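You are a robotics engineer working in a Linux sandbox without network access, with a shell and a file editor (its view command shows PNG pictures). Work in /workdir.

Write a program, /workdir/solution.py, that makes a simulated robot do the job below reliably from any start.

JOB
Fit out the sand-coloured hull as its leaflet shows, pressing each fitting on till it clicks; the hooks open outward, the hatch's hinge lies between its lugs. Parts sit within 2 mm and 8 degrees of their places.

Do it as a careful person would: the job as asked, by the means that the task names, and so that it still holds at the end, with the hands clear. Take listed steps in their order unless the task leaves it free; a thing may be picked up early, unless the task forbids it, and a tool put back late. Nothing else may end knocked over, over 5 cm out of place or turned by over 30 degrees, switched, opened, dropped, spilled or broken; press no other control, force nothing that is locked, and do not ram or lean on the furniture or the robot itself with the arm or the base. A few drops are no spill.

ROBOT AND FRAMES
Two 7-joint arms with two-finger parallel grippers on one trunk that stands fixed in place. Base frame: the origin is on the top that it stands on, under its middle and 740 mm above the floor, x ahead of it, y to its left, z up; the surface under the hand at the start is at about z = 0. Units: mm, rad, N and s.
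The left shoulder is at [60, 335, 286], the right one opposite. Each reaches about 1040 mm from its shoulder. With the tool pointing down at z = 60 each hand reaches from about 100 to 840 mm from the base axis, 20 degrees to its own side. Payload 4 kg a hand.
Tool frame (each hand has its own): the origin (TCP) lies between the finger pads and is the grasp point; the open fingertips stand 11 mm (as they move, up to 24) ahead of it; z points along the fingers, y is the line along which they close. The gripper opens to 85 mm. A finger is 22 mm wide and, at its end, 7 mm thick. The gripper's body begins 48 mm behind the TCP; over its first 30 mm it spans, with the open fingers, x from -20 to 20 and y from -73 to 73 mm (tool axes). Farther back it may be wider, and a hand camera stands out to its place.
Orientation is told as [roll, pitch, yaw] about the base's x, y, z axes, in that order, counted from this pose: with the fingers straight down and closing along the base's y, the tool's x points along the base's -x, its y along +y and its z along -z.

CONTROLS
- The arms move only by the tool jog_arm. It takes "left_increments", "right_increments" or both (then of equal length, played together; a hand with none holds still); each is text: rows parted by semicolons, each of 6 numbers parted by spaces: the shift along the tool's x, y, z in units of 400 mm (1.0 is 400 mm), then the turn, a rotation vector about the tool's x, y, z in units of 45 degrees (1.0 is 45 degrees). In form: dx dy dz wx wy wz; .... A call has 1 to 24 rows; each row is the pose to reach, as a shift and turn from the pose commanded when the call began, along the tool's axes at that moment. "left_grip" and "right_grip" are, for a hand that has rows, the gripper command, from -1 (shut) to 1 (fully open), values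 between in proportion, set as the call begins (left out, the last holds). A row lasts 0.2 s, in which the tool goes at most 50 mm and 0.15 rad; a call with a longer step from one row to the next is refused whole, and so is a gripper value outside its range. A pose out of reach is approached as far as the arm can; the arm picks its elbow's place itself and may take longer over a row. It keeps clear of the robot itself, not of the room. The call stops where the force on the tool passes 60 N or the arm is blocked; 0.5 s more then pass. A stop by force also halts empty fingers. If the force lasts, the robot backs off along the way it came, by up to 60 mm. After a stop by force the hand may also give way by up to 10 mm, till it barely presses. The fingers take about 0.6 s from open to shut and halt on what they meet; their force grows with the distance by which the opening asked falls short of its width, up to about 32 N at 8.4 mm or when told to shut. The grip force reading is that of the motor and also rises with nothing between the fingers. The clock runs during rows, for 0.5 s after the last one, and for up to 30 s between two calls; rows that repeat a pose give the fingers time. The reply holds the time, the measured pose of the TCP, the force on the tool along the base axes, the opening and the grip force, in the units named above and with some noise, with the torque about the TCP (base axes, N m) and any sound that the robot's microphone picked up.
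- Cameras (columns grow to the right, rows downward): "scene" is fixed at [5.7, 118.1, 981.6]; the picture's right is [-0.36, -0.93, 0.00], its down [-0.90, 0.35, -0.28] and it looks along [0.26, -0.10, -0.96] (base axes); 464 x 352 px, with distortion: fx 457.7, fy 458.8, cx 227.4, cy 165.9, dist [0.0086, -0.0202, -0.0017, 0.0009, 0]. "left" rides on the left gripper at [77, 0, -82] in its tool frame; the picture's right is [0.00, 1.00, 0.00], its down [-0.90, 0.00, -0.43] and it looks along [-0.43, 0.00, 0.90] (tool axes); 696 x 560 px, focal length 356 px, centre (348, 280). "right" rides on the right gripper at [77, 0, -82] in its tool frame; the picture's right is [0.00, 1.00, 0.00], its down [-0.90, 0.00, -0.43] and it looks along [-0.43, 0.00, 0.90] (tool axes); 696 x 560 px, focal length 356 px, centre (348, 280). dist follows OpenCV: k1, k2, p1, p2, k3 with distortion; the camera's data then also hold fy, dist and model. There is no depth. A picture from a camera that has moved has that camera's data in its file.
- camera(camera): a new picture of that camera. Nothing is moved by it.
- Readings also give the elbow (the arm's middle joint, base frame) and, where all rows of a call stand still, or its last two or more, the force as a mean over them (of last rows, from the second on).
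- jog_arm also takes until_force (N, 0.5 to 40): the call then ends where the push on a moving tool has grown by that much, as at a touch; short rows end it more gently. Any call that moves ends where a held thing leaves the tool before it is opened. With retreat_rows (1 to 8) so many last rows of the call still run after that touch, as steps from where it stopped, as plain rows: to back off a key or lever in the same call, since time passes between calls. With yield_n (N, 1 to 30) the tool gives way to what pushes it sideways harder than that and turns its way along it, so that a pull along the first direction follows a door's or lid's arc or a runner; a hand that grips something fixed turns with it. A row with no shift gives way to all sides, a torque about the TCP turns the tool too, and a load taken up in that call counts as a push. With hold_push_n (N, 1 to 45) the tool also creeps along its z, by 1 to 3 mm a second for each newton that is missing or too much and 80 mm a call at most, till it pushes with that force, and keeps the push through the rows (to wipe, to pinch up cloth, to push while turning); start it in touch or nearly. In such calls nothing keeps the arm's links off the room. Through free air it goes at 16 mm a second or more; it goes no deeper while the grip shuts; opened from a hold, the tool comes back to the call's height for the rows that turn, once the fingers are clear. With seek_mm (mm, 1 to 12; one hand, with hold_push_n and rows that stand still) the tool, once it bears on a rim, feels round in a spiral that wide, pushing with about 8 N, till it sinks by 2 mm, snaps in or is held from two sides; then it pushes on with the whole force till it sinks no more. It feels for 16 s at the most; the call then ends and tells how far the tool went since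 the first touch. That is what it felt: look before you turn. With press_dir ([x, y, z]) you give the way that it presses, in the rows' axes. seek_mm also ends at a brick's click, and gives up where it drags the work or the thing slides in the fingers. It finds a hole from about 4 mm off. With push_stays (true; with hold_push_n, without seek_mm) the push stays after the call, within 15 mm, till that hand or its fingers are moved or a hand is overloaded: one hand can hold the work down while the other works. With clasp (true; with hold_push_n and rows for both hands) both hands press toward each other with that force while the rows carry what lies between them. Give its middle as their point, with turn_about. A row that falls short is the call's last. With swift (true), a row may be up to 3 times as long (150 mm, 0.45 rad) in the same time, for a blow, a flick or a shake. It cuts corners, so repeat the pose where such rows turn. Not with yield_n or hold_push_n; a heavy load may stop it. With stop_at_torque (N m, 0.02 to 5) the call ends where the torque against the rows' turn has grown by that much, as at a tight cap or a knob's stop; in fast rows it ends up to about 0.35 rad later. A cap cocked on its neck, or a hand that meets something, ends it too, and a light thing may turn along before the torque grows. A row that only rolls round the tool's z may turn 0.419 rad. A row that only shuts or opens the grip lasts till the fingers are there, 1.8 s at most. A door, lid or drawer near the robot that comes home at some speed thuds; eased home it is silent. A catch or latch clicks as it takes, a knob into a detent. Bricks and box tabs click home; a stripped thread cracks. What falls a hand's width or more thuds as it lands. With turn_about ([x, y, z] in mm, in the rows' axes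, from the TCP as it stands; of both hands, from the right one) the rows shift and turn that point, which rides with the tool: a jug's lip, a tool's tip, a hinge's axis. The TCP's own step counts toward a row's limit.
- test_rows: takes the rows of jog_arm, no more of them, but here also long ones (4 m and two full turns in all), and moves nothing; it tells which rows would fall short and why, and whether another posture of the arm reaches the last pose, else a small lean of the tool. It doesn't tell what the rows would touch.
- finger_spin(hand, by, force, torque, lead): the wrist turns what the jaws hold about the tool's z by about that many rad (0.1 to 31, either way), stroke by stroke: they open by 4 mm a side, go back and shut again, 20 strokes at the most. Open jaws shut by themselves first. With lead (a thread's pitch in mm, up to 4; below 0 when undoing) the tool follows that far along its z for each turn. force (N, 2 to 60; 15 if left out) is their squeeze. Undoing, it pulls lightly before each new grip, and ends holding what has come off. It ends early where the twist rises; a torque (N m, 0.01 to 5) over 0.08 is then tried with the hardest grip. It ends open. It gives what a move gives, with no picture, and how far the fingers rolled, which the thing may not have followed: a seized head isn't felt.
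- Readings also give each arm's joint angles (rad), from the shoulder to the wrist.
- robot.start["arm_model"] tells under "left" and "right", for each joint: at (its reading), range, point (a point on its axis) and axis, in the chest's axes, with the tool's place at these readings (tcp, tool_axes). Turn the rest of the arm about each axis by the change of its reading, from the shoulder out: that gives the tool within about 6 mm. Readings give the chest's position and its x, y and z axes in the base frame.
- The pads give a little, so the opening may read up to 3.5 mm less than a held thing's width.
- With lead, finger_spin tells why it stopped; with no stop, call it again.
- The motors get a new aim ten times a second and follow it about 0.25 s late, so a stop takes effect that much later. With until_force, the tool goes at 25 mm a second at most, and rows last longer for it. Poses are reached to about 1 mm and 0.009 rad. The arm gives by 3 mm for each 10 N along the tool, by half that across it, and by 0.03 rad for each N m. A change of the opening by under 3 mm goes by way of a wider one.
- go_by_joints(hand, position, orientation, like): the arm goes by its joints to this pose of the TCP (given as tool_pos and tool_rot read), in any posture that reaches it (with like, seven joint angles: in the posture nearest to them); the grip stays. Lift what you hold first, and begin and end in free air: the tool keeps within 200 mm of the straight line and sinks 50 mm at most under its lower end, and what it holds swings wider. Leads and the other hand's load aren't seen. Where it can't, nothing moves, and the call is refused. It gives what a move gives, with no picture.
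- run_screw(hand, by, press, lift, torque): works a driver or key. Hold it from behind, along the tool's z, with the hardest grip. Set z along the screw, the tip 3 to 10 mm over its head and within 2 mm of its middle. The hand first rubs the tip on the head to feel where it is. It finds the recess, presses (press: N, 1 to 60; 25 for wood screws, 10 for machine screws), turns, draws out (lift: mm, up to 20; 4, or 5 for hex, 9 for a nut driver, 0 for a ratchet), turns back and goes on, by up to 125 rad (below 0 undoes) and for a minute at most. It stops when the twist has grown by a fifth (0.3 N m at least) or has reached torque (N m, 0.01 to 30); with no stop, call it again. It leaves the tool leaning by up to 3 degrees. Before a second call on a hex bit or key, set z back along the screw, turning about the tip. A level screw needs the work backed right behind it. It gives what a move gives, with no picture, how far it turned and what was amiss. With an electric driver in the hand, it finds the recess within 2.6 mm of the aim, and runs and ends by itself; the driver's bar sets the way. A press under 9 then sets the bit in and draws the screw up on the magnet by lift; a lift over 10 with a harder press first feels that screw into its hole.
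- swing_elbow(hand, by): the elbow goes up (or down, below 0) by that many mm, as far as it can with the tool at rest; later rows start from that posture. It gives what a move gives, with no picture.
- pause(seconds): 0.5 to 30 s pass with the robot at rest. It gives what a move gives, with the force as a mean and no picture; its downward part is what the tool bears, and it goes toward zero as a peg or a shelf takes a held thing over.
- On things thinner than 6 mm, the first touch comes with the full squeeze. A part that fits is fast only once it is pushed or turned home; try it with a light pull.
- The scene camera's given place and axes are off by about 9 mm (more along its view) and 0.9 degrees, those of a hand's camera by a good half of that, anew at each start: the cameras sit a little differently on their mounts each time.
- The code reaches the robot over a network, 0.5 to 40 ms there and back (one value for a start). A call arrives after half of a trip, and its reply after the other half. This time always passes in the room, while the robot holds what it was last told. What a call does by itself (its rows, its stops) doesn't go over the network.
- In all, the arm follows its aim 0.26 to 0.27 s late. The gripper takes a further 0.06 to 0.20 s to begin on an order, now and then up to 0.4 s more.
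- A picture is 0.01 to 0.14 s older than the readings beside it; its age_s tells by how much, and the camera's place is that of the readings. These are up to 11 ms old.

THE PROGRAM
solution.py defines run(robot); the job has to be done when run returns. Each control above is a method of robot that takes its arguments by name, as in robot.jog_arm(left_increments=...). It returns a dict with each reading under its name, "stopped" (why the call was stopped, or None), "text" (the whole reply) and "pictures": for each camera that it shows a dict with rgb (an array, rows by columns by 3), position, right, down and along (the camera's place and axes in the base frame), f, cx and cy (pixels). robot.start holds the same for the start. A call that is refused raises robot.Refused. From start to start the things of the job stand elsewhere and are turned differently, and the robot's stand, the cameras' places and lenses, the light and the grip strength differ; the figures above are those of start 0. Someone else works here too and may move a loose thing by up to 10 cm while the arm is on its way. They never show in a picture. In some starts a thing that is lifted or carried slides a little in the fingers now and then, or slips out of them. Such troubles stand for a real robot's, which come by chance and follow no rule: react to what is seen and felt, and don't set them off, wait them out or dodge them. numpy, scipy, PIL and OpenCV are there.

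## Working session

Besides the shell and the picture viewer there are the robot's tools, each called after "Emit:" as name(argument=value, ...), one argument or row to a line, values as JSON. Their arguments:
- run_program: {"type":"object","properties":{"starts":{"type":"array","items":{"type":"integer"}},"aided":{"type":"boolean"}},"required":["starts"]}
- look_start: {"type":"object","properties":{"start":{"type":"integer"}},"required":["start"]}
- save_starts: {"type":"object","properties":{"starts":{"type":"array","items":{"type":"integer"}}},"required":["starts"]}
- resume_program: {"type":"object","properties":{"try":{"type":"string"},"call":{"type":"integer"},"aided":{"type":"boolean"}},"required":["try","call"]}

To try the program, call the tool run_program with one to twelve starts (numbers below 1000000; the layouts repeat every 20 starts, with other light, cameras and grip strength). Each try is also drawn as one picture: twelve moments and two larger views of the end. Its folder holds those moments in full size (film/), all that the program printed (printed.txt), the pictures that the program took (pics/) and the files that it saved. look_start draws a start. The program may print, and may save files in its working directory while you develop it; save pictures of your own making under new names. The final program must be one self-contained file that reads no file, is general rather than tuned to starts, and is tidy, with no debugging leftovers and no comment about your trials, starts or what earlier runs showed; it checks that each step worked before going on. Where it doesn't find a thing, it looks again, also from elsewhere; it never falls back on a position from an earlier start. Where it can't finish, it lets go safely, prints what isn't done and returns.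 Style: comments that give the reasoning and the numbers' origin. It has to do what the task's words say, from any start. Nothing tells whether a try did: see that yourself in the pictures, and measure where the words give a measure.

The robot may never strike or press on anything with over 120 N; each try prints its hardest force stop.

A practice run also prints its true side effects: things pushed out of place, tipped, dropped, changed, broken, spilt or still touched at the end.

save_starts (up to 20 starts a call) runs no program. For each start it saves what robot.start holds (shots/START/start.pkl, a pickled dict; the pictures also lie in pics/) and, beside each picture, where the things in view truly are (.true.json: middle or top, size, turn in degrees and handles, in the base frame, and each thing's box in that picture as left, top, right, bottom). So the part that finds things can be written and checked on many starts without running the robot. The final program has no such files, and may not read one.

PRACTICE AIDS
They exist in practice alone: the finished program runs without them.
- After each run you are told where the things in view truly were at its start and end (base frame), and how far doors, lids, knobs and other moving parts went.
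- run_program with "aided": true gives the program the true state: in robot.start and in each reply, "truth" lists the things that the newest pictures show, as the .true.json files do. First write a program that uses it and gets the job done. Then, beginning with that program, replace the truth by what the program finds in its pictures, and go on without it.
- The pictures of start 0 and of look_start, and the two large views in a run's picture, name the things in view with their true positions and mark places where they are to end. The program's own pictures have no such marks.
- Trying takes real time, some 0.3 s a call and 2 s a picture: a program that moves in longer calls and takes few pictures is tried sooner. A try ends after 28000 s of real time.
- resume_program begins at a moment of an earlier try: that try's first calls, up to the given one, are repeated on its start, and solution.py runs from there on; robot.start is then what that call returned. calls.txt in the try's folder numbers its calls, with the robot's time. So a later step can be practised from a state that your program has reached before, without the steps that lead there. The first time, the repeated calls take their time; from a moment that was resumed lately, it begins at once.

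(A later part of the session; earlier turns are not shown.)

```bash
cd /workdir && cat src/d_arm.py
```

```text
# ----------------------------------------------------------------------- arms

UPRIGHT = np.diag([-1.0, 1, -1])  # the tool's axes at roll = pitch = yaw = 0
LINKS = (420.8, 314.4, 309.5)  # shoulder to elbow to wrist to TCP, from the robot's arm model
# Joint limits, likewise, except that the first one keeps the arm from winding round behind the trunk.
LOWER = np.array([-2.3, -2.199, -3.054, 0.035, -3.054, -2.042, -3.054])
UPPER = np.array([1.75, 2.199, 3.054, 2.531, 3.054, 2.042, 3.054])
OPEN = 85.0


class Setback(Exception):
    """This attempt has failed; the next one starts with a fresh look."""


class Blocked(Setback):
    """There is no way to a pose, and nothing has moved."""


class Dropped(Setback):
    """The fitting is no longer in the fingers."""


def about_z(angle):
    c, s = np.cos(angle), np.sin(angle)
    return np.array([[c, -s, 0], [s, c, 0], [0, 0, 1]])


def about_y(angle):
    c, s = np.cos(angle), np.sin(angle)
    return np.array([[c, 0, s], [0, 1, 0], [-s, 0, c]])


def raised(pose, by):
    return frame(Z * by) @ pose


def backed(tool, by):
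    return tool @ frame(-Z * by)


class Link:
    """The line to the robot; it keeps the latest readings and all that was heard."""

    def __init__(self, robot):
        self.robot, self.readings, self.sounds = robot, dict(robot.start), []

    @property
    def fast(self):
        """How many fittings have clicked on and not popped off again."""
        return len(self.sounds) - 2 * self.sounds.count("pop")

    def call(self, control, **arguments):
        try:
            reply = getattr(self.robot, control)(**arguments)
        except self.robot.Refused as refusal:
            raise Blocked(str(refusal)) from refusal
        self.readings.update(reply)
        for line in re.findall(r"heard: (.*)", reply["text"]):
            self.sounds += re.findall(r"snap|click|pop", line)
        return reply


class Arm:
    """One arm: its kinematics, its camera and its plain moves."""

    def __init__(self, link, hand):
        self.link, self.hand, self.camera = link, hand, Camera()
        side = 1 if hand == "left" else -1
        self.shoulder = np.array([60, 330 * side, 285.8])
        self.signs = np.array([-side, 1, side, 1, side, 1, side])
        self.holding = None  # the width of what is in the fingers

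    def reading(self, name):
        return np.array(self.link.readings[f"{self.hand}_{name}"], float)

    @property
    def tool(self):
        return frame(self.reading("tool_pos"), Rotation.from_euler("xyz", self.reading("tool_rot")).as_matrix() @ UPRIGHT)

    @property
    def joints(self):
        return self.reading("joint angles")

    @property
    def opening(self):
        return float(np.clip(self.reading("grip_width"), 0, OPEN))

    def forward(self, joints):
        """The tool's pose, and the links as balls.  The links' small sideways offsets are left out."""
        angles, axes, ends = joints * self.signs, np.eye(3), [self.shoulder]
        for i, length in enumerate(LINKS):
            axes = axes @ about_z(angles[2 * i]) @ about_y(angles[2 * i + 1])
            ends.append(ends[-1] + axes[:, 2] * length)
        centres = np.vstack([np.linspace(ends[0], ends[1], 7)[3:], np.linspace(ends[1], ends[2], 6)[1:],
                             np.linspace(ends[2], ends[3], 7)[1:4]])
        return frame(ends[3], axes @ about_z(angles[6] + np.pi)), balls(centres, [62] * 5 + [56] * 5 + [50] * 2)

    def solve(self, tool, swivel):
        """The elbow-up joints for a pose, with the upper arm's own turn given; None if out of reach."""
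        upper, fore, hand = LINKS
        wrist = tool[:3, 3] - hand * tool[:3, 2] - self.shoulder
        bend = (wrist @ wrist - upper ** 2 - fore ** 2) / (2 * upper * fore)
        if not -1 < bend < 0.97:  # nearly stretched, the arm is too soft and too slow
            return None
        elbow, third = np.arccos(bend), swivel * self.signs[2]
        x, y, z = about_z(third) @ [fore * np.sin(elbow), 0, upper + fore * bend]
        if abs(wrist[2]) > np.hypot(x, z):
            return None
        second = np.arccos(wrist[2] / np.hypot(x, z)) - np.arctan2(x, z)
        first = np.arctan2(wrist[1], wrist[0]) - np.arctan2(y, x * np.cos(second) + z * np.sin(second))
        rest = (about_z(first) @ about_y(second) @ about_z(third) @ about_y(elbow)).T @ tool[:3, :3] @ about_z(np.pi)
        fifth = np.arctan2(rest[1, 2], rest[0, 2])
        fifth -= np.pi * np.sign(fifth) * (abs(fifth) > 2.4)  # bend the wrist the other way rather than wind it up
        rest = about_z(fifth).T @ rest
        angles = [first, second, third, elbow, fifth, np.arctan2(rest[0, 2], rest[2, 2]), np.arctan2(rest[1, 0], rest[1, 1])]
        joints = (angles * self.signs + np.pi) % (2 * np.pi) - np.pi
        return joints if ((joints > LOWER + 0.06) & (joints < UPPER - 0.06)).all() else None

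    def posture(self, tool, obstacles, also=()):
        """Joints for a pose that keep the links clear and also serve some poses near it; None if there are none."""
        for swivel in (0, 0.35, -0.35, 0.7, -0.7, 1.1, -1.1):
            every = [self.solve(pose, swivel) for pose in (tool, *also)]
            if all(q is not None and abs(q - every[0]).max() < 1 for q in every):
                # 0.2 rad of the last joint's range stay in hand for corrections on the spot.
                if abs(every[0][6]) < UPPER[6] - 0.2 and obstacles.gap(self.forward(every[0])[1]) > 10:
                    return every[0]
        return None

    def clear(self, stations, cloud, obstacles, margin, tight_ends=(True, True)):
        """Whether the way through some (tool, joints) stations, going by the joints, keeps a margin."""
        samples, run = [], [0]
        for (a, qa), (b, qb) in itertools.pairwise(stations):
            slips = a[:3, 3] - self.forward(qa)[0][:3, 3], b[:3, 3] - self.forward(qb)[0][:3, 3]
            length = norm(b[:3, 3] - a[:3, 3]) + 80 * abs(qb - qa).max()
            for t in np.linspace(0, 1, int(length / 8) + 2):
                samples.append((run[-1] + t * length, qa + t * (qb - qa), slips[0] + t * (slips[1] - slips[0])))
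            run.append(run[-1] + length)

        def gap(joints, slip):
            tool, links = self.forward(joints)
            return min(obstacles.gap(carried(frame(slip) @ tool, cloud)), obstacles.gap(links) + 8)

        # Near its ends the way may be a little tighter than the ends themselves, as it bows.
        first, last = (0.6 * gap(*samples[i][1:]) - 0.3 if tight else margin for i, tight in zip((0, -1), tight_ends))
        return all(gap(joints, slip) > min(margin, first + 0.2 * max(s - 35, 0), last + 0.2 * max(run[-1] - s - 35, 0))
                   for s, joints, slip in samples[::4] + samples)

    def act(self, control, **arguments):
        """Call a control, and notice if what was held has gone."""
        reply = self.link.call(control, **arguments)
        if self.holding and ("left the tool" in reply["text"] or self.opening < self.holding - 4):
            self.holding = None
            raise Dropped("it slipped out of the fingers")
        return reply

    def go(self, tool, joints=None, within=2.0):
        """Go by the joints, which is more exact than rows, and make sure of having arrived."""
        like = self.joints if joints is None else joints
        for _ in range(3):
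            reply = self.act("go_by_joints", hand=self.hand, position=tool[:3, 3].tolist(), like=like.tolist(),
                             orientation=Rotation.from_matrix(tool[:3, :3] @ UPRIGHT).as_euler("xyz").tolist())
            off = norm(difference(self.tool, tool) * [1, 1, 1, 20, 20, 20])
            if reply["stopped"] and "left the tool" not in reply["text"]:
                break
            if off < within:
                return
        if off > 2.5:
            raise Setback(f"the {self.hand} arm was stopped on its way")

    def jog(self, shifts, **options):
        """Rows of shifts, given along the base axes."""
        rows = ";".join("%.5f %.5f %.5f 0 0 0" % tuple(shift @ self.tool[:3, :3] / 400) for shift in shifts)
        return self.act("jog_arm", **{f"{self.hand}_increments": rows}, **options)

    def feel(self, shift, force):
        """Move in a straight line, but stop at a touch; tells whether there was one."""
        count = int(norm(shift) / 45) + 1
        return bool(self.jog([shift * (i + 1) / count for i in range(count)], until_force=force)["stopped"])

    def push(self, direction, force, rows=12, **options):
        self.jog(np.zeros((rows, 3)), hold_push_n=force, press_dir=(direction @ self.tool[:3, :3]).tolist(), **options)

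    def ease(self):
        """Take back a push step by step.  Opening the fingers under load gives a jerk that can undo a click."""
        for _ in range(8):
            load = self.reading("ft_force")[2]
            if load < 3.5:
                break
            self.jog([Z * 0.3 * max(load - 3, 2) * share for share in (0.5, 1, 1, 1)])  # the arm gives 0.3 mm per N

    def grip(self, opening):
        self.holding = None
        for _ in range(2):  # the report of a late slip halts the fingers once
            if not self.jog(np.zeros((1, 3)), **{f"{self.hand}_grip": min(opening / OPEN, 1) * 2 - 1})["stopped"]:
                break

    def view(self):
        self.act("pause", seconds=0.5)  # a picture is up to 0.14 s old, so the arm must have been still
        picture = self.act("camera", camera=self.hand)["pictures"][self.hand]
        return View(picture, self.camera, self.tool, self.opening)

    def follow(self, stations):
        """Go through (tool, joints) stations.  The robot refuses wide swings, sooner with a load, so they go in parts."""
        for tool, joints in stations:
            change = abs(joints - self.joints)
            parts = int(change.max() / 0.7 if self.holding else change[:6].max() / 1.2) + 1
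            for between in np.linspace(self.joints, joints, parts + 1)[1:-1]:
                self.go(self.forward(between)[0], between)
            if change.max() > 0.2 or norm(difference(tool, self.tool) * [1, 1, 1, 50, 50, 50]) > 1.5:
                self.go(tool, joints)

    def station(self, tool, near):
        """(tool, joints) with a posture close to `near`, or None."""
        for change in (0, 0.2, -0.2):
            joints = self.solve(tool, near[2] + change)
            if joints is not None and abs(joints - near).max() < 1.2:
                return tool, joints
        return None

    def swing(self, start, end, cloud, obstacles):
        """Stations of a free move: straight, or up, across and down; None if blocked."""
        tops = max(start[0][2, 3], end[0][2, 3]) + np.array([0, 40, 90, 160, 250])
        ways = [[end]] + [[self.station(raised(tool, top - tool[2, 3]), joints) for tool, joints in (start, end)] + [end]
                          for top in tops]
        return next((way for way in ways if all(way) and self.clear([start, *way], cloud, obstacles, 15)), None)

    def explore(self, start, end, cloud, obstacles):
        """Stations of a roundabout move, found by growing trees of free moves from both ends; None if blocked."""
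        def nearest(tree, joints):
            return min(tree, key=lambda way: norm(way[-1][1] - joints))

        def free(a, b):
            return self.clear([a[-1], b[-1]], cloud, obstacles, 15, (len(a) == 1, len(b) == 1))

        random, trees = np.random.default_rng(0), ([[start]], [[end]])
        for side in (0, 1) * 200:
            aim = random.dirichlet(np.ones(3)) @ [start[1], end[1], self.rest()[1]] + random.normal(0, 0.3, 7)
            stem = nearest(trees[side], aim)
            joints = np.clip(aim + random.uniform(0.2, 0.9) * (stem[-1][1] - aim), LOWER + 0.15, UPPER - 0.15)
            branch = stem + [(self.forward(joints)[0], joints)]
            if free(branch, branch) and free(stem, branch):
                trees[side].append(branch)
                other = nearest(trees[1 - side], joints)
                if free(branch, other):
                    first, second = (other, branch) if side else (branch, other)
                    return first[1:] + second[::-1]
        return None

    def glide(self, start, end, cloud, obstacles, via):
        """Stations of a carry that stays low, so that what slips does not fall far; None if blocked."""
        corners = np.array([start[0][:3, 3], *via, end[0][:3, 3]])
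        places = [corners[0]]
        for a, b in itertools.pairwise(corners):
            places += list(np.linspace(a, b, int(norm((b - a)[:2]) / 70) + 2)[1:])
        run = np.r_[0, np.cumsum(norm(np.diff(places, axis=0)[:, :2], axis=1) + 1)]
        postures = [start[1] + t * (end[1] - start[1]) for t in run / run[-1]]

        def at(i, height):
            return self.station(frame((*places[i][:2], height), self.forward(postures[i])[0][:3, :3]), postures[i])

        lowest, heights = min(corners[0][2], corners[-1][2]), [corners[0][2]]
        for i in range(len(places) - 1):
            # Beside something too tall to lift it over, the first or last leg has to be a tight one.
            for tight, height in itertools.product((False, True), np.arange(lowest, 260, 8)):
                a, b = at(i, height), at(i + 1, height)
                if a and b and self.clear([a, b], cloud, obstacles, 9, (tight and i == 0, tight and i == len(places) - 2)):
                    heights.append(height)
                    break
            else:
                return None
        heights.append(corners[-1][2])
        stations = [at(i, max(pair)) for i, pair in enumerate(itertools.pairwise(heights))] + [end]
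        return stations if all(stations) else None

    def rest(self):
        """The station of the arm stood up high on its own side, out of the way and out of sight."""
        joints = np.array([0.12, 0, 0, 1.1, 0, 1.1, np.clip(self.joints[6], -2.5, 2.5)])
        return self.forward(joints)[0], joints
```

```bash
cd /workdir && cat src/e_plan.py
```

```text
# --------------------------------------------------------------------- grasps

FINGER_GAP = 1.2  # the least room at the fingers: what the pictures and the arm may be off together
STEEPEST = 58 * DEG  # leaning farther, the gripper's body comes down to the table
APPROACH = 30  # from this far back the hand goes in a straight line


@functools.cache
def grasps(kind):
    """Every way to hold a fitting: the tool's poses in its frame, the widths, and how poor each hold is."""
    poses, widths, costs = [], [], []
    offset, depth = grid(np.arange(-15, 16, 3), np.r_[2.5:10:0.5, 10:36:1.5]).T
    for rank, (closing, width, points) in enumerate(kind.pinches):
        middle = points.mean(0)
        points, spots = points - middle, kind.shape.spots - middle
        proud = spots[abs(spots @ closing) > width / 2 + 0.7]  # the pads must not meet these first
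        for angle in np.arange(0, 360, 10) * DEG:
            along = turn(closing * angle) @ (-Z if abs(closing[2]) < 0.5 else X)
            side = np.cross(closing, along)
            tip = (points @ along).min() + depth

            def between(some, margin):
                return (abs(some @ side - offset[:, None]) < 11 + margin) & (some @ along < tip[:, None] + margin)

            held = between(points, 0)
            area = held.sum(1)
            centre = held @ points / np.maximum(area, 1)[:, None] + middle
            lever = abs(np.cross(centre, closing)[:, 2])
            # Best is a large patch, in the middle of the pads and in line with the push; a square
            # centimetre is plenty.  The first pinch is the one the camera sees the fitting best in.
            cost = (-np.log(np.clip(area, 1, 100) / min(len(points), 100)) + 0.03 * lever + 0.02 * abs(offset)
                    + 0.01 * depth + 0.4 * (rank > 0 and kind is not WHEEL))
            for i in np.flatnonzero((area >= 10) & ~between(proud, 2).any(1) & (tip - (spots @ along).min() < 55)):
                origin = middle + side * offset[i] + along * (tip[i] - tip_lead(width))
                for s in (1, -1):  # the camera on either side; over a hook's mouth, the bend hides its peg
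                    poses.append(frame(origin, np.c_[s * side, s * closing, along]))
                    widths.append(width)
                    costs.append(cost[i] + 0.4 * (kind is HOOK) * max(s * side[0], 0))
    return np.array(poses), np.array(widths), np.array(costs)


def leaning(tools, widths):
    """A cost for each tool pose that grows with its lean; infinite if the fingers would meet the table."""
    x, y, z, height = tools[:, 2].T
    tilt = np.arccos(np.clip(-z, -1, 1))
    lowest = height + z * tip_lead(widths) - 11 * abs(x) - (widths / 2 + 7) * abs(y)
    return np.where((tilt < STEEPEST) & (lowest > FINGER_GAP + TABLE.high[2]), (tilt / (50 * DEG)) ** 2 + abs(y), np.inf)


def room(tool, width, spares, obstacles):
    """(spare opening, least gap) for the hand to come in, shut and leave again; None if it does not fit."""
    shut = obstacles.gap(carried(tool, hand_cloud(width)), 5)
    options = []
    for spare in spares:
        gap = shut
        for back in (0, 6, 15, APPROACH):
            if gap >= FINGER_GAP:
                gap = obstacles.gap(carried(backed(tool, back), hand_cloud(width + spare)), gap)
        if gap >= FINGER_GAP:
            options.append((min(gap, spare / 2), spare, gap))
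    return max(options)[1:] if options else None


@dataclass
class Goal:
    """Where a fitting may be taken: any of several poses that share one cost."""
    cost: float
    poses: list
    seat: bool = False


@dataclass
class Stop:
    """One end of a transfer: the fitting's pose, the arm's joints and the fingers' spare opening."""
    pose: np.ndarray
    joints: np.ndarray
    spare: float
    cost: float


@dataclass
class Transfer:
    arm: Arm
    grasp: np.ndarray
    width: float
    pick: Stop
    place: Stop
    seat: bool


def reach(arm, pose, grasp, width, spares, obstacles):
    """The Stop at which an arm holds a fitting that stands at `pose`, or None."""
    tool = pose @ grasp
    if arm.solve(tool, 0) is None and arm.solve(tool, 0.7) is None and arm.solve(tool, -0.7) is None:
        return None
    fit = room(tool, width, spares, obstacles)
    joints = fit and arm.posture(tool, obstacles, also=(backed(tool, APPROACH), raised(tool, APPROACH)))
    if joints is None:
        return None
    cramped = 5 - min(fit[1], fit[0] / 2) + 0.5 * (12 - obstacles.gap(carried(tool, PALM), 12))
    stretched = max(1 - joints[3], 0)
    return Stop(pose, joints, fit[0], 0.07 * cramped + 3 * stretched + 0.2 * abs(joints[2]))


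def release(arm, goal, grasp, width, obstacles):
    """The first Stop among a goal's poses that an arm can reach with a given grasp, or None."""
    stops = (reach(arm, pose, grasp, width, (8, 4), obstacles) for pose in goal.poses)
    return next(filter(None, stops), None)


def can_right(kind, pose, arms):
    """Whether a hand can lean toward the side of a fitting that is to come up next, as it must to turn it."""
    if pose[2, 2] > 0.5:
        return True
    top = pose[:3, :3] @ (Z if pose[2, 2] > -0.5 else -kind.stands[1])
    along = -unit(Z + 1.2 * top)
    closing = unit(np.cross(Z, top))
    tools = [frame(pose[:3, 3] * [1, 1, 0] + 10 * Z - 22 * along, np.c_[np.cross(s * closing, along), s * closing, along])
             for s in (1, -1)]
    return any(obstacles.gap(carried(tool, PALM)) > 5 and arm.posture(tool, obstacles, [raised(tool, APPROACH)]) is not None
               for arm, _, obstacles in arms for tool in tools)


def plan(kind, pose, goals, arms, jitter):
    """The cheapest Transfer of a fitting to one of the goals, or None.

    arms: (arm, cost of using it, its obstacles).  jitter varies the choice after a setback.
    """
    poses, widths, costs = grasps(kind)
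    costs = costs + 0.5 * leaning(pose @ poses, widths) + jitter(len(costs))
    picks, best, found = {}, np.inf, None
    for goal in sorted(goals, key=lambda goal: goal.cost):
        totals, patience = costs + goal.cost + leaning(goal.poses[0] @ poses, widths), 3000
        for i, (arm, extra, obstacles) in itertools.product(np.argsort(totals), arms):
            if totals[i] > best - 0.1 or totals[i] == np.inf or patience < 0:
                break
            if totals[i] + extra < best - 0.1:
                if (arm, i) not in picks:
                    picks[arm, i] = reach(arm, pose, poses[i], widths[i], (14, 7), obstacles)
                pick = picks[arm, i]
                place = pick and release(arm, goal, poses[i], widths[i], obstacles)
                patience -= len(goal.poses) if pick else 0
                if place:
                    cost = totals[i] + extra + pick.cost + place.cost + 0.02 * abs(pick.joints - place.joints).max()
                    if cost < best:
                        best, found = cost, Transfer(arm, poses[i], widths[i], pick, place, goal.seat)
    return found
```

```bash
cd /workdir && sed -n 1,330p src/f_job.py
```

```text
# -------------------------------------------------------------------- the job

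EYE = np.array([77.0, 0, -82])  # a hand camera's place in its tool frame
SIGHT = about_y(-17 * DEG) @ Z  # the middle of that part of its picture which the fingers leave free
ATTEMPTS = 20  # for one step; turning a fitting over takes three of them

# Ways to look at a place, the best first: (times as far, degrees round it, degrees off the vertical, degrees of roll).
VANTAGES = sorted(grid([1, 1.25, 1.55], [0, 25, -25, 50, -50, 90, -90, 135, -135, 180], [35, 22, 45], [0, 40, -40, 90, -90, 180]),
                  key=lambda way: abs(way - [0, 0, 35, 0]) @ [150, 1, 2, 0.2])


@dataclass(eq=False)
class Thing:
    """A fitting that is not yet known to be fast on the hull."""
    kind: Kind
    pose: np.ndarray

    @property
    def middle(self):
        return apply(self.pose, self.kind.shape.middle)


def around(place, by):
    return (place[0] - by, place[0] + by), (place[1] - by, place[1] + by)


def within(place, area):
    return all(low < value < high for value, (low, high) in zip(place, area))


class Job:
    def __init__(self, robot):
        self.link = Link(robot)
        self.arms = [Arm(self.link, "left"), Arm(self.link, "right")]  # the one at work comes first
        self.hull = self.cradled = self.rack = None  # cradled: the hull's pose as it was first found
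        self.leaflet = leaflet()  # until it is measured, as near and as wide as it could be
        self.loose, self.fitted = [], {}  # fitted: step's number -> (kind, seat)
        self.carrying = None  # (kind, its pose in the tool frame)
        self.last_seen = None  # where a fitting was when it went missing
        self.setbacks = self.heard = 0  # setbacks in this step, and the number of sounds before it
        self.random = np.random.default_rng(0)

    # ---- what stands where

    def solids(self, without=None):
        """All that is known to be there; `without` is a Thing, HULL or RACK."""
        solids = TRUNK + list(COLUMNS.values())
        if self.hull is not None:
            solids += NEIGHBOURS.at(self.hull) + [self.leaflet.moved(self.hull)]
            solids += HULL.at(self.hull) if without is not HULL else []
            solids += [s for kind, seat in self.fitted.values() for s in kind.shape.at(self.hull @ seat)]
        if self.rack is not None and without is not RACK:
            solids += RACK.at(self.rack)
        return solids + [s for thing in self.loose if thing is not without for s in thing.kind.shape.at(thing.pose)]

    def obstacles(self, arm, without=None):
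        """What an arm must keep clear of.  Before the idle one moves, the other will have been stowed."""
        other, = (a for a in self.arms if a is not arm)
        tool, links = other.forward(other.joints if arm is self.arms[0] else other.rest()[1])
        cloud = np.vstack([links, balls(apply(tool, [0 * Z, -90 * Z]), [60, 90])])
        cubes = [Solid("any", box(-r, r, -r, r, -r, r) + centre) for *centre, r in cloud]
        guards = GUARDS.at(self.hull) if self.hull is not None else []
        return Obstacles(self.solids(without) + guards + cubes + [TABLE])

    @property
    def bench(self):
        """The part of the table where fittings may lie: from the robot to the leaflet, from the other kit to the wall."""
        x, y = self.hull[:2, 3]
        return (0, x + 130), (y - 450, y + 380)

    # ---- getting about

    def cloud(self, arm):
        cloud = hand_cloud(arm.opening)
        if arm.holding:
            kind, held = self.carrying
            cloud = np.vstack([cloud, carried(held, kind.cloud)])
        return cloud

    def travel(self, arm, tool, joints, via=()):
        problem = (arm.tool, arm.joints), (tool, joints), self.cloud(arm), self.obstacles(arm)
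        way = arm.holding and arm.glide(*problem, via) or arm.swing(*problem) or arm.explore(*problem)
        if not way:
            raise Blocked("no free way there")
        arm.follow(way)

    def stow(self, arm):
        try:
            self.travel(arm, *arm.rest())
        except Blocked:  # too near something for the bounds used here: straight up is free
            arm.feel(Z * max(300 - arm.tool[2, 3], 20), 10)
            try:
                self.travel(arm, *arm.rest())
            except Blocked:  # up there only the robot itself is near, and it keeps clear of that by itself
                arm.follow([arm.rest()])

    def use(self, arm):
        """Let this arm work, with the other one out of its way."""
        if arm is not self.arms[0]:
            self.stow(self.arms[0])
            self.arms.reverse()
        if not arm.camera.calibrated:
            self.calibrate(arm)

    # ---- looking

    def vantages(self, arm, target, distance, azimuth, taken):
        """Stations from which the camera sees a target, the best first, unlike the eyes already `taken`."""
        obstacles, cloud = self.obstacles(arm), hand_cloud(OPEN)
        for far, swerve, slant, spin in VANTAGES:
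            outward = about_z(azimuth + swerve * DEG) @ about_y(slant * DEG) @ Z
            if any(unit(eye - target) @ outward > np.cos(24 * DEG) for eye in taken):
                continue
            axes = about_z(azimuth + (swerve + spin + 180) * DEG) @ UPRIGHT
            axes = aligned(axes @ SIGHT, -outward) @ axes
            eye = target + outward * distance * far
            tool = frame(eye - axes @ EYE, axes)
            joints = arm.posture(tool, obstacles)
            if (joints is not None and obstacles.gap(carried(tool, cloud)) > 20
                    and cast(obstacles.solids, eye, -outward[None])[0][0] > distance * far - 45):
                yield tool, joints

    def look(self, arm, target, distance, azimuths):
        """Views of a target from about these azimuths (degrees), as many as the arm can get."""
        if arm.opening < OPEN - 5:
            arm.grip(OPEN)
        views = []
        for azimuth in azimuths:
            stations = self.vantages(arm, np.array(target, float), distance, azimuth * DEG, [v.eye for v in views])
            for station in itertools.islice(stations, 8):
                with contextlib.suppress(Blocked):
                    self.travel(arm, *station)
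                    views.append(arm.view())
                    break
        return views

    def look_round(self, target, distance, azimuths=(60, 180, 300)):
        """Views from several sides; other ones after each setback, and by the other arm if need be."""
        azimuths = np.array(azimuths) + (0, 20, -20, 45)[self.setbacks % 4]
        for arm in list(self.arms):
            self.use(arm)
            facing = np.arctan2(*arm.tool[1::-1, 0]) / DEG % 360
            views = self.look(arm, target, distance, azimuths[::1 if facing < azimuths.mean() else -1])
            if len(views) >= 2:
                return views
        raise Setback("no view of the place")

    def find_hull(self):
        """The hull's rough pose, from the pictures at hand or else from new ones."""
        pictures = self.link.readings["pictures"]
        views = [View(pictures[a.hand], a.camera, a.tool, a.opening) for a in self.arms if a.hand in pictures]
        for target in ([400, 50, 0], [400, 250, 0], [300, -150, 0], None):
            evidence = [Evidence(view, []) for view in views]
            pose, seen = find_slab(evidence, "sand", (85, 265), 51, ((150, 650), (-350, 450)))
            if seen > 0.6:
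                self.hull = pose
                return
            if target:
                self.stow(self.arms[1])
                views += self.look(self.arms[0], target, 480, [180])
        raise Setback("the hull is not to be seen")

    def calibrate(self, arm):
        """Fit a camera's mounting error and the hull's pose together, from views all round the hull."""
        first = not any(a.camera.calibrated for a in self.arms)
        for distance in (210, 260):
            views = [view for y, azimuths in ((-130, (-90, -170)), (0, (180,)), (130, (170, 90)), (-60, (70,)))
                     for view in self.look(arm, apply(self.hull, [0, y, 45]), distance, azimuths)]
            modes = freedom((8, 8, 0.5), (0.1, 0.1, 3)) if first else freedom((1, 1, 0.2), (0.05, 0.05, 0.3))
            fits = []
            for yaw in (0, np.pi)[:1 + first]:  # seen roughly, its two ends are alike
                arm.camera.mount = np.eye(4)
                pose, matched = refine(HULL, self.hull @ frame(axes=about_z(yaw)), modes, views, [],
                                       (20, 14, 9, 6, 4, 3, 2, 2), arm.camera)
                fits.append((matched, yaw, pose, arm.camera.mount))
            matched, _, pose, arm.camera.mount = max(fits)
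            if matched > 0.5 and len(views) >= 3:
                self.hull, arm.camera.calibrated = pose, True
                if first:
                    self.cradled = pose
                    self.find_leaflet(views)
                return
        raise Setback(f"the {arm.hand} camera could not be matched to the hull")

    def track_hull(self, views, extra=()):
        """The hull has about a millimetre of play in its cradle, so every view of it is used."""
        others = self.solids(HULL)[len(TRUNK):] + list(extra)
        pose, matched = refine(HULL, self.hull, freedom((0.7, 0.7, 0), (0, 0, 0.25)), views, others, (4, 3, 2))
        if matched > 0.4:
            self.hull = pose

    def find_leaflet(self, views):
        """The leaflet's foot is where the bare table behind the cradle ends."""
        xs, ys = np.arange(80, 170), np.arange(-310, 311, 10)
        points = apply(self.hull, grid(xs, ys, [0]))
        bare = np.max([sample(view.colour["table"], view.project(points)) for view in views], 0) > 0.5
        ends = (bare.reshape(len(xs), -1) * xs[:, None]).max(0)
        slope, foot = stats.siegelslopes(ends[abs(ys) <= 110], ys[abs(ys) <= 110])
        if 85 < foot < 145:
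            first, last = ys[ends < foot + slope * ys + 15][[0, -1]]
            spare = 20 + max(420 - (last - first), 0)  # it is 420 mm wide, even if less of it was seen
            self.leaflet = leaflet(foot - 6, slope, (first - spare, last + spare))

    def track_rack(self, views, evidence):
        pose, seen = find_slab(evidence, "white", (48, 220), 5, self.bench, ("red", "dark"), self.rack)
        slide = freedom((0.3, 0.3, 0), (0, 0, 0.2)) if pose is self.rack else freedom((3, 3, 0), (0, 0, 2))
        self.rack = refine(RACK, pose, slide, views, self.solids(RACK), (6, 4, 3))[0] if seen > 0.45 else None

    def study(self, views, area):
        """Bring all that is known up to date with these views; fittings within the area are found anew."""
        self.track_hull(views)
        self.loose = [thing for thing in self.loose if agreement(thing.kind, thing.pose, views, self.solids(thing)) > 0.4]
        before = [thing for thing in self.loose if within(thing.middle, area)]
        self.loose = [thing for thing in self.loose if thing not in before]
        evidence = [Evidence(view, self.solids(RACK)) for view in views]
        self.track_rack(views, evidence)
        for e in evidence:
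            e.explain(RACK.at(self.rack) if self.rack is not None else [])
        kinds = [kind for kind in KINDS if self.needed(kind)]
        for place in sightings(evidence, area):
            found = recognise(kinds, place, evidence, self.solids())
            if found:
                self.loose.append(Thing(*found))
                for e in evidence:
                    e.explain(found[0].shape.at(found[1]))
        # What was there before, and is neither found nor seen to be gone, is taken to be there still.
        self.loose += [old for old in before if all(norm(old.middle - new.middle) > 12 for new in self.loose)]

    def review(self, seat):
        """See what lies round a seat, and whether a tug has lifted the hull onto the cradle's stops."""
        place = (self.hull @ seat)[:3, 3]
        views = self.look_round(place + 10 * Z, 220)
        (level, fair), (lifted, better) = (
            refine(HULL, self.cradled, modes, views, self.solids(HULL), (14, 9, 6, 4, 3, 2))
            for modes in (freedom((1, 1, 0), (0, 0, 0.3)), freedom((3, 4, 4), (1.5, 2, 1))))
        if max(fair, better) > 0.4:
            self.hull = lifted if better > fair + 0.12 else level
        self.study(views, around(place, 80))

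    def needed(self, kind):
        return sum(k is kind and number not in self.fitted for number, (k, _) in enumerate(STEPS))

    def missing(self, kind):
        return self.needed(kind) - sum(thing.kind is kind for thing in self.loose)

    def survey(self):
        """Look over the whole bench, in two rows of overlapping views."""
        arm, ((x0, x1), (y0, y1)) = self.arms[0], self.bench
        rows = np.linspace(y1 - 130, y0 + 190, 4)
        views = []
        for x, azimuth, ys in ((x0 + 0.65 * (x1 - x0), 180, rows), (x0 + 0.3 * (x1 - x0), 0, rows[::-1])):
            for y in ys:
                views += self.look(arm, [x, y, 0], 340, [azimuth + 40 * (self.setbacks % 3)])
        self.study(views, self.bench)

    def search(self, kind):
        """Look for a missing fitting: where it was last, then all over, then closely round the hull."""
        if self.last_seen is not None:
            place, self.last_seen = self.last_seen * [1, 1, 0] + 15 * Z, None
            self.study(self.look_round(place, 240), around(place, 130))
        if self.missing(kind) > 0:
            self.survey()
        for x, y in grid([-60, 60], [-150, 0, 150]):
            if self.missing(kind) > 0:
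                place = apply(self.hull, [x, y, 35])
                self.study(self.look_round(place, 200), around(place, 90))

    def inspect(self, kind, seat):
        """Choose a fitting of this kind and look at it closely."""
        if self.missing(kind) > 0 and (self.last_seen is not None or self.missing(kind) == self.needed(kind)):
            self.search(kind)
        place = (self.hull @ seat)[:3, 3]
        things = [thing for thing in self.loose if thing.kind is kind]
        if not things:
            raise Setback("it is not to be found")
        # The nearest first, which also clears away any that has fallen by the seat.
        thing = min(things, key=lambda t: norm(t.middle - place) + 40 * self.setbacks * self.random.random())
        self.last_seen = thing.middle
        side = np.arctan2(*thing.pose[1::-1, 1]) / DEG % 180  # square to its y, the box shows its straps
        self.study(self.look_round(thing.middle, 180, side + np.array([0, 90, 180]) + 90 * (1 - 2 * (side > 90))),
                   around(thing.middle, 24))
        things = [t for t in self.loose if t.kind is kind and norm(t.middle - thing.middle) < 30]
        if not things:
            raise Setback("it is no longer where it was")
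        self.last_seen = None
        return min(things, key=lambda t: norm(t.middle - thing.middle))

    # ---- handling

    def options(self, thing):
        """(arm, cost of using it, its obstacles) for each arm.  Changing arms takes time, but may get round a setback."""
        return [(arm, 0.6 * (i != (self.setbacks % 3 == 2)), self.obstacles(arm, thing)) for i, arm in enumerate(self.arms)]

    def stands(self, thing):
        """Goals on free patches of the table; the nearer to upright the fitting comes to stand, the cheaper."""
        kind = thing.kind
        spots = grid(np.arange(120, 400, 15), np.arange(-240, 400, 15), [3])
        free = np.min([solid.distance(spots) for solid in self.solids(thing)], 0)
        stretch = np.max([abs(norm(spots[:, :2] - arm.shoulder[:2], axis=1) - 450) for arm in self.arms], 0)
        merit = np.minimum(free, 110) - 0.5 * np.maximum(stretch - 130, 0) - 0.08 * norm(spots - thing.middle, axis=1)
        merit[free < kind.shape.radius + 10] = -np.inf
        chosen = []
        while len(chosen) < 3 and merit.max() > -np.inf:
            chosen.append(spots[merit.argmax()] * [1, 1, 0])
            merit[norm(spots - chosen[-1], axis=1) < 70] = -np.inf
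        goals, arms = [], self.options(thing)
        for down in kind.stands:
            poses = [frame(spot, about_z(yaw * DEG)) @ kind.lying(down) for spot in chosen
                     for yaw in self.random.permutation(12) * 30]
            poses = [pose for pose in poses if can_right(kind, pose, arms)]
            if poses:  # merely shifting it, no more upright than before, is the last resort
                goals.append(Goal(6 + 3 * down[2] + 10 * (-down[2] < thing.pose[2, 2] + 0.5), poses))
        return goals

    def detour(self, start, end):
        """Corners of a way that is short, and shortest over the hull, where a fall would be worst."""
        a, b = apply(inverse(self.hull), [start, end])[:, :2]
        corners = [(-120, 230 * np.sign(a[1])), (-120, b[1]), (-120, 230 * np.sign(b[1])), (b[0], 230 * np.sign(b[1]))]

        def toll(way):
            legs = [np.linspace(p, q, 40) for p, q in itertools.pairwise([a, *way, b])]
            return sum(norm(leg[-1] - leg[0]) * (1 + 3 * (abs(leg) < [100, 210]).all(1).mean()) + 15 for leg in legs)

        best = min((way for count in range(4) for way in itertools.combinations(corners, count)), key=toll)
        return [apply(self.hull, [*corner, 0]) + (end - apply(self.hull, [*b, 0])) for corner in best]

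    def pick(self, thing, transfer):
        arm, kind, grasp = transfer.arm, thing.kind, transfer.grasp
        self.use(arm)
        arm.grip(transfer.width + transfer.pick.spare)
```

```bash
cd /workdir && sed -n 330,610p src/f_job.py
```

```text
        arm.grip(transfer.width + transfer.pick.spare)
        self.travel(arm, backed(thing.pose @ grasp, APPROACH), transfer.pick.joints)
        # It may have been moved meanwhile.
        view, others = arm.view(), self.solids(thing)
        self.loose.remove(thing)
        self.last_seen = thing.middle
        pose, matched = refine(kind.shape, thing.pose, freedom((0.5, 0.5, 0.1), (0.2, 0.2, 1)), [view], others, (4, 3, 2))
        if matched < 0.55 - 0.04 * self.setbacks or agreement(kind, pose, [view], others) < 0.7:
            raise Setback("it is no longer where it was")
        if arm.feel(backed(pose @ grasp, 2.5)[:3, 3] - arm.tool[:3, 3], 4):
            raise Setback("the fingers met something on the way down")
        arm.go(pose @ grasp, within=0.6)
        arm.grip(max(transfer.width - 9, 0))  # the full squeeze, but no further should it pop out
        if abs(arm.opening - transfer.width) > 3.5:  # the pads' give
            arm.grip(transfer.width + transfer.pick.spare)
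            raise Setback("the fingers did not close on it")
        arm.holding, self.carrying = arm.opening, (kind, inverse(grasp))
        arm.go(raised(arm.tool, 18))
        self.measure(arm)

    def measure(self, arm):
        """Find how the fitting lies in the fingers, where it may have slid or tipped."""
        kind, held = self.carrying
        view, tool = arm.view(), arm.tool
        pose, axes = tool @ held, tool[:3, :3]
        pads = apply(tool, Z * (tip_lead(arm.opening) - 6)) - pose[:3, 3]
        # The pads centre and square it; it can slide, mostly downward, and turn between them.
        modes = np.c_[freedom((0.7, 0.2, 0.7), (0.5, 4, 0.5), axes, pads), np.r_[3 * np.cross(axes[:, 1], np.cross(Z, axes[:, 1])), 0, 0, 0],
                      np.r_[0, 0, 0, pose[:3, 2] * 2 * DEG * (kind is HATCH)]]
        others = self.solids()
        found, matched = refine(kind.shape, pose, modes, [view], others, (9, 6, 4, 3, 2))
        if matched < 0.6:
            far, more = refine(kind.shape, pose, 3 * modes, [view], others, (24, 16, 10, 6, 4, 3, 2))
            found = far if more > matched + 0.15 else found
        if agreement(kind, found, [view], others) < 0.7:
            raise Setback("it lies askew in the fingers")
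        self.carrying = kind, inverse(tool) @ found
        self.track_hull([view], kind.shape.at(found))

    def carry(self, arm, pose, joints, height):
        """Take the fitting to some height above a pose."""
        tool = raised(pose, height) @ inverse(self.carrying[1])
        self.travel(arm, *(arm.station(tool, joints) or (tool, joints)), self.detour(arm.tool[:3, 3], tool[:3, 3]))
        self.measure(arm)

    def let_go(self, arm, spare):
        """Open, draw back, and note where the fitting was left."""
        kind, held = self.carrying
        thing = Thing(kind, arm.tool @ held)
        arm.ease()
        arm.grip(arm.opening + spare)
        self.loose.append(thing)
        self.carrying = self.last_seen = None
        arm.go(backed(arm.tool, APPROACH))
        return thing

    def set_down(self, arm, stop):
        self.carry(arm, stop.pose, stop.joints, 12)
        arm.go(raised(stop.pose, 2.5) @ inverse(self.carrying[1]))
        arm.feel(-Z * 6, 1.5)
        self.let_go(arm, stop.spare)

    @property
    def clicked(self):
        """Whether the last sound in this step was a click, and not that of something coming loose again."""
        return self.link.sounds[self.heard:][-1:] in (["snap"], ["click"])

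    def insert(self, arm, stop):
        """Press the fitting on with the fingers that hold it, and leave it there."""
        kind, seat = self.carrying[0], inverse(self.hull) @ stop.pose
        self.carry(arm, stop.pose, stop.joints, kind.entry + 9)

        def proud():
            return (arm.tool @ self.carrying[1] - self.hull @ seat)[2, 3]

        for feel_round in (False, False, True, True):
            arm.go(raised(self.hull @ seat, kind.entry + 1.5) @ inverse(self.carrying[1]), within=0.35)
            arm.push(-Z, 6)
            if not self.clicked and proud() > kind.entry - 4 and feel_round:
                arm.push(-Z, 10, rows=2, seek_mm=3)
            if not self.clicked and proud() < kind.entry - 4:  # it has entered and is only tight, or else has slid
                arm.push(-Z, 14)
                if not self.clicked:
                    self.measure(arm)
            if self.clicked or proud() < kind.entry - 4:  # pulling it out again could lift the hull
                return self.let_go(arm, stop.spare)
            arm.go(raised(arm.tool, kind.entry + 6 - proud()))
            self.measure(arm)
        raise Setback("it does not go on")

    def poise(self, thing, top, onward):
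        """Hold shut fingertips just over a point of a fitting, with room for some shifts from there."""
        arms, cloud = self.options(thing), hand_cloud(0)
        for lean, aside, (arm, _, obstacles), yaw in itertools.product(
                (0, 20, -20, 40, -40), (0, 4, -4), arms, (0, 180, 90, 270, 45, 135, 225, 315)):
            axes = about_z(yaw * DEG) @ UPRIGHT @ about_y(lean * DEG)
            edge = -11 * np.sign(lean)  # leaning, the fingers touch with their low edge
            tool = frame(top + 4 * Z - axes @ [edge, aside, tip_lead(0)], axes)
            if all(obstacles.gap(carried(frame(shift) @ tool, cloud)) > FINGER_GAP for shift in (0 * Z, *onward)):
                joints = arm.posture(tool, obstacles, [raised(tool, APPROACH)])
                if joints is not None:
                    with contextlib.suppress(Blocked):
                        self.use(arm)
                        arm.grip(0)
                        self.travel(arm, raised(tool, APPROACH), joints)
                        return arm, tool
        raise Blocked("the fingers cannot get at its top")

    def press(self, thing, seat):
        """Press on a fitting that is on its place but has not clicked."""
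        stroke = 4 + max(self.offset(thing, seat)[1], 0)
        arm, tool = self.poise(thing, apply(thing.pose, thing.kind.shape.corners[:, 2].max() * Z), [-stroke * Z])
        for force in (6, 12, 8, 8):  # again if it stays silent at first, or springs back
            before = len(self.link.sounds)
            arm.go(tool)
            arm.push(-Z, force)
            arm.go(raised(tool, APPROACH))
            heard = self.link.sounds[before:]
            if heard[-1:] != ["pop"] and (heard or force > 10):
                break

    def drag(self, thing):
        """Slide a fitting that cannot be gripped toward free space, with fingertips on its top."""
        points, obstacles = apply(thing.pose, thing.kind.cloud[:, :3]), Obstacles(self.solids(thing))
        crest = points[points[:, 2] > points[:, 2].max() - 1.5]
        tops = crest.mean(0) + 0.7 * np.vstack([0 * Z, self.random.choice(crest, 3) - crest.mean(0)])

        def merit(shift):  # room at the end, less what it would scrape on the way
            scrape = min(obstacles.gap(balls(points + 2 * Z + shift * share), 0) for share in np.linspace(0.1, 1, 8))
            return obstacles.gap(balls(thing.middle[None] + 25 * Z + shift), 60) + 8 * scrape + 6 * self.random.random()

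        shifts = [about_z(angle * DEG) @ X * length for length, angle in grid([15, 30, 45], np.arange(0, 360, 15))]
        for shift, top in itertools.product(sorted(shifts, key=merit, reverse=True)[:8], tops):
            with contextlib.suppress(Blocked):
                arm, tool = self.poise(thing, top, [shift * share - 4 * Z for share in np.linspace(0, 1, 6)])
                self.loose.remove(thing)
                self.last_seen = thing.middle + shift
                arm.feel(tool[:3, 3] - 2 * Z - arm.tool[:3, 3], 4)
                arm.push(-Z, 5)
                arm.feel(shift, 10)
                arm.feel(Z * APPROACH, 10)
                return
        raise Blocked("the fingers cannot get at it")

    def offset(self, thing, seat):
        """How far a fitting is from a seat: sideways, upward, and the angle."""
        seat = self.hull @ seat
        shift = thing.pose[:3, 3] - seat[:3, 3]
        angle = apart(thing.kind.twins, seat[:3, :3], thing.pose[:3, :3])
        return norm(shift[:2]), shift[2], np.arccos(min(thing.pose[2, 2], 1)) if thing.kind is WHEEL else angle

    def sits(self, thing, seat, views):
        """Whether the views show a fitting on its seat, within the job's 2 mm and 8 degrees."""
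        self.track_hull(views)
        kind, others = thing.kind, self.solids(thing)
        modes = freedom((0.7, 0.7, 2), (2, 2, 2 * (kind is not WHEEL)))
        thing.pose, matched = refine(kind.shape, self.hull @ seat, modes, views, others)
        sideways, upward, angle = self.offset(thing, seat)
        # Edges and colours can give one each.  A single view has to be the more convincing.
        seen = matched + agreement(kind, thing.pose, views, others) > (1.1 if len(views) > 1 else 1.4)
        return seen and max(sideways, upward) < 2 and angle < 8 * DEG

    def attempt(self, kind, seat):
        """One round of looking and acting; tells whether the fitting is now fast on its seat."""
        thing = self.inspect(kind, seat)
        sideways, upward, angle = self.offset(thing, seat)
        entered = sideways < 3.5 and upward < kind.entry - 2 and angle < 15 * DEG
        if not entered or not self.clicked and self.setbacks % 3 == 2:  # pressing alone has not helped
            self.heard = len(self.link.sounds)
            goals = [Goal(0, [self.hull @ seat @ twin], seat=True) for twin in kind.twins] + self.stands(thing)
            transfer = plan(kind, thing.pose, goals, self.options(thing), lambda n: 0.15 * self.setbacks * self.random.random(n))
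            if transfer is None:
                self.drag(thing)
                return False
            self.pick(thing, transfer)
            if not transfer.seat:
                self.set_down(transfer.arm, transfer.place)
                return False
            thing = self.insert(transfer.arm, transfer.place)
        if not self.clicked:
            self.press(thing, seat)
        if not self.sits(thing, seat, [self.arms[0].view()]):  # if in doubt from here, look from two sides
            if not self.sits(thing, seat, self.look_round(thing.middle, 190, (120, 240))):
                raise Setback("it does not sit on its place")
        # If it clicked once and pressing brings no second click, then what popped since was another fitting.
        if not set(self.link.sounds[self.heard:]) - {"pop"}:
            raise Setback("it has not clicked")
        self.loose.remove(thing)
        return True

    def recover(self):
        """After a setback: set down what is still held, and get the hand into free air."""
        arm = self.arms[0]
        if self.carrying and self.last_seen is not None:
            self.last_seen = (arm.tool @ self.carrying[1])[:3, 3]
            if not arm.holding:  # what has slipped may still hang by a corner
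                arm.grip(arm.opening + 12)
        with contextlib.suppress(Setback):
            if arm.holding:
                kind, held = self.carrying
                arm.feel(Z * 15, 8)
                obstacles = self.obstacles(arm)
                goals = [goal for goal in self.stands(Thing(kind, arm.tool @ held))
                         if leaning((goal.poses[0] @ inverse(held))[None], arm.opening)[0] < np.inf]
                stop = next(filter(None, (release(arm, goal, inverse(held), arm.opening, obstacles) for goal in goals)), None)
                if stop:
                    self.set_down(arm, stop)
        with contextlib.suppress(Setback):
            if arm.holding:  # no better place was reached: down to whatever is below
                arm.feel(-Z * arm.tool[2, 3], 2)
                self.let_go(arm, 8)
        self.carrying = None
        if self.obstacles(arm).gap(carried(arm.tool, hand_cloud(OPEN)), 25) < 20:
            arm.feel(Z * 45, 8)

    def fit(self, number):
        """Do one step of the leaflet."""
        kind, seat = STEPS[number]
        self.setbacks, self.heard, reason = 0, len(self.link.sounds), "it could not be brought upright"
        for _ in range(ATTEMPTS):
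            try:
                if self.attempt(kind, seat):
                    self.fitted[number] = kind, seat
                    return
            except (Setback, ValueError) as setback:  # the latter: pictures that give nothing to compute with
                self.setbacks, reason = self.setbacks + 1, str(setback)
                with contextlib.suppress(Setback, ValueError):
                    self.recover()
                    if self.setbacks % 5 == 4:  # what is taken for this kind may be something else
                        self.loose = [thing for thing in self.loose if thing.kind is not kind]
                    self.review(seat)
        raise Setback(f"{kind.name}: {reason}")

    def check(self):
        """Look at the fitted hull once more, and take back into the work whatever has left its seat."""
        views = [view for y in (-130, 0, 130) for view in self.look_round(apply(self.hull, [0, y, 50]), 220, (120, 240))]
        for number, (kind, seat) in reversed(list(self.fitted.items())):
            del self.fitted[number]
            thing = Thing(kind, self.hull @ seat)
            self.loose.append(thing)
            if self.sits(thing, seat, views):
                if self.link.fast <= len(self.fitted):  # one of them has popped since it clicked
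                    with contextlib.suppress(Setback):
                        self.press(thing, seat)
                self.loose.remove(thing)
                self.fitted[number] = kind, seat

    def work(self):
        self.find_hull()
        for arm in self.arms[::-1]:
            self.stow(arm)
        self.use(self.arms[0])
        self.survey()
        for _ in range(3):
            for number in range(len(STEPS)):
                if number not in self.fitted:
                    self.fit(number)
            self.check()
            if len(self.fitted) == len(STEPS):
                break


def run(robot):
    job = Job(robot)
    try:
        job.work()
    except (Setback, ValueError) as setback:
        print(f"Stopped: {setback}.")
    with contextlib.suppress(Setback):
        job.recover()
        job.stow(job.arms[0])
    left = [kind.name for number, (kind, _) in enumerate(STEPS) if number not in job.fitted]
    if left:
        print(f"Not fitted: {', '.join(left)}.")
    elif job.link.fast < len(STEPS):
        print("All ten fittings sit in their places, but one was heard to come loose and did not click again.")
    else:
        print("All ten fittings have clicked on and sit in their places.")
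```

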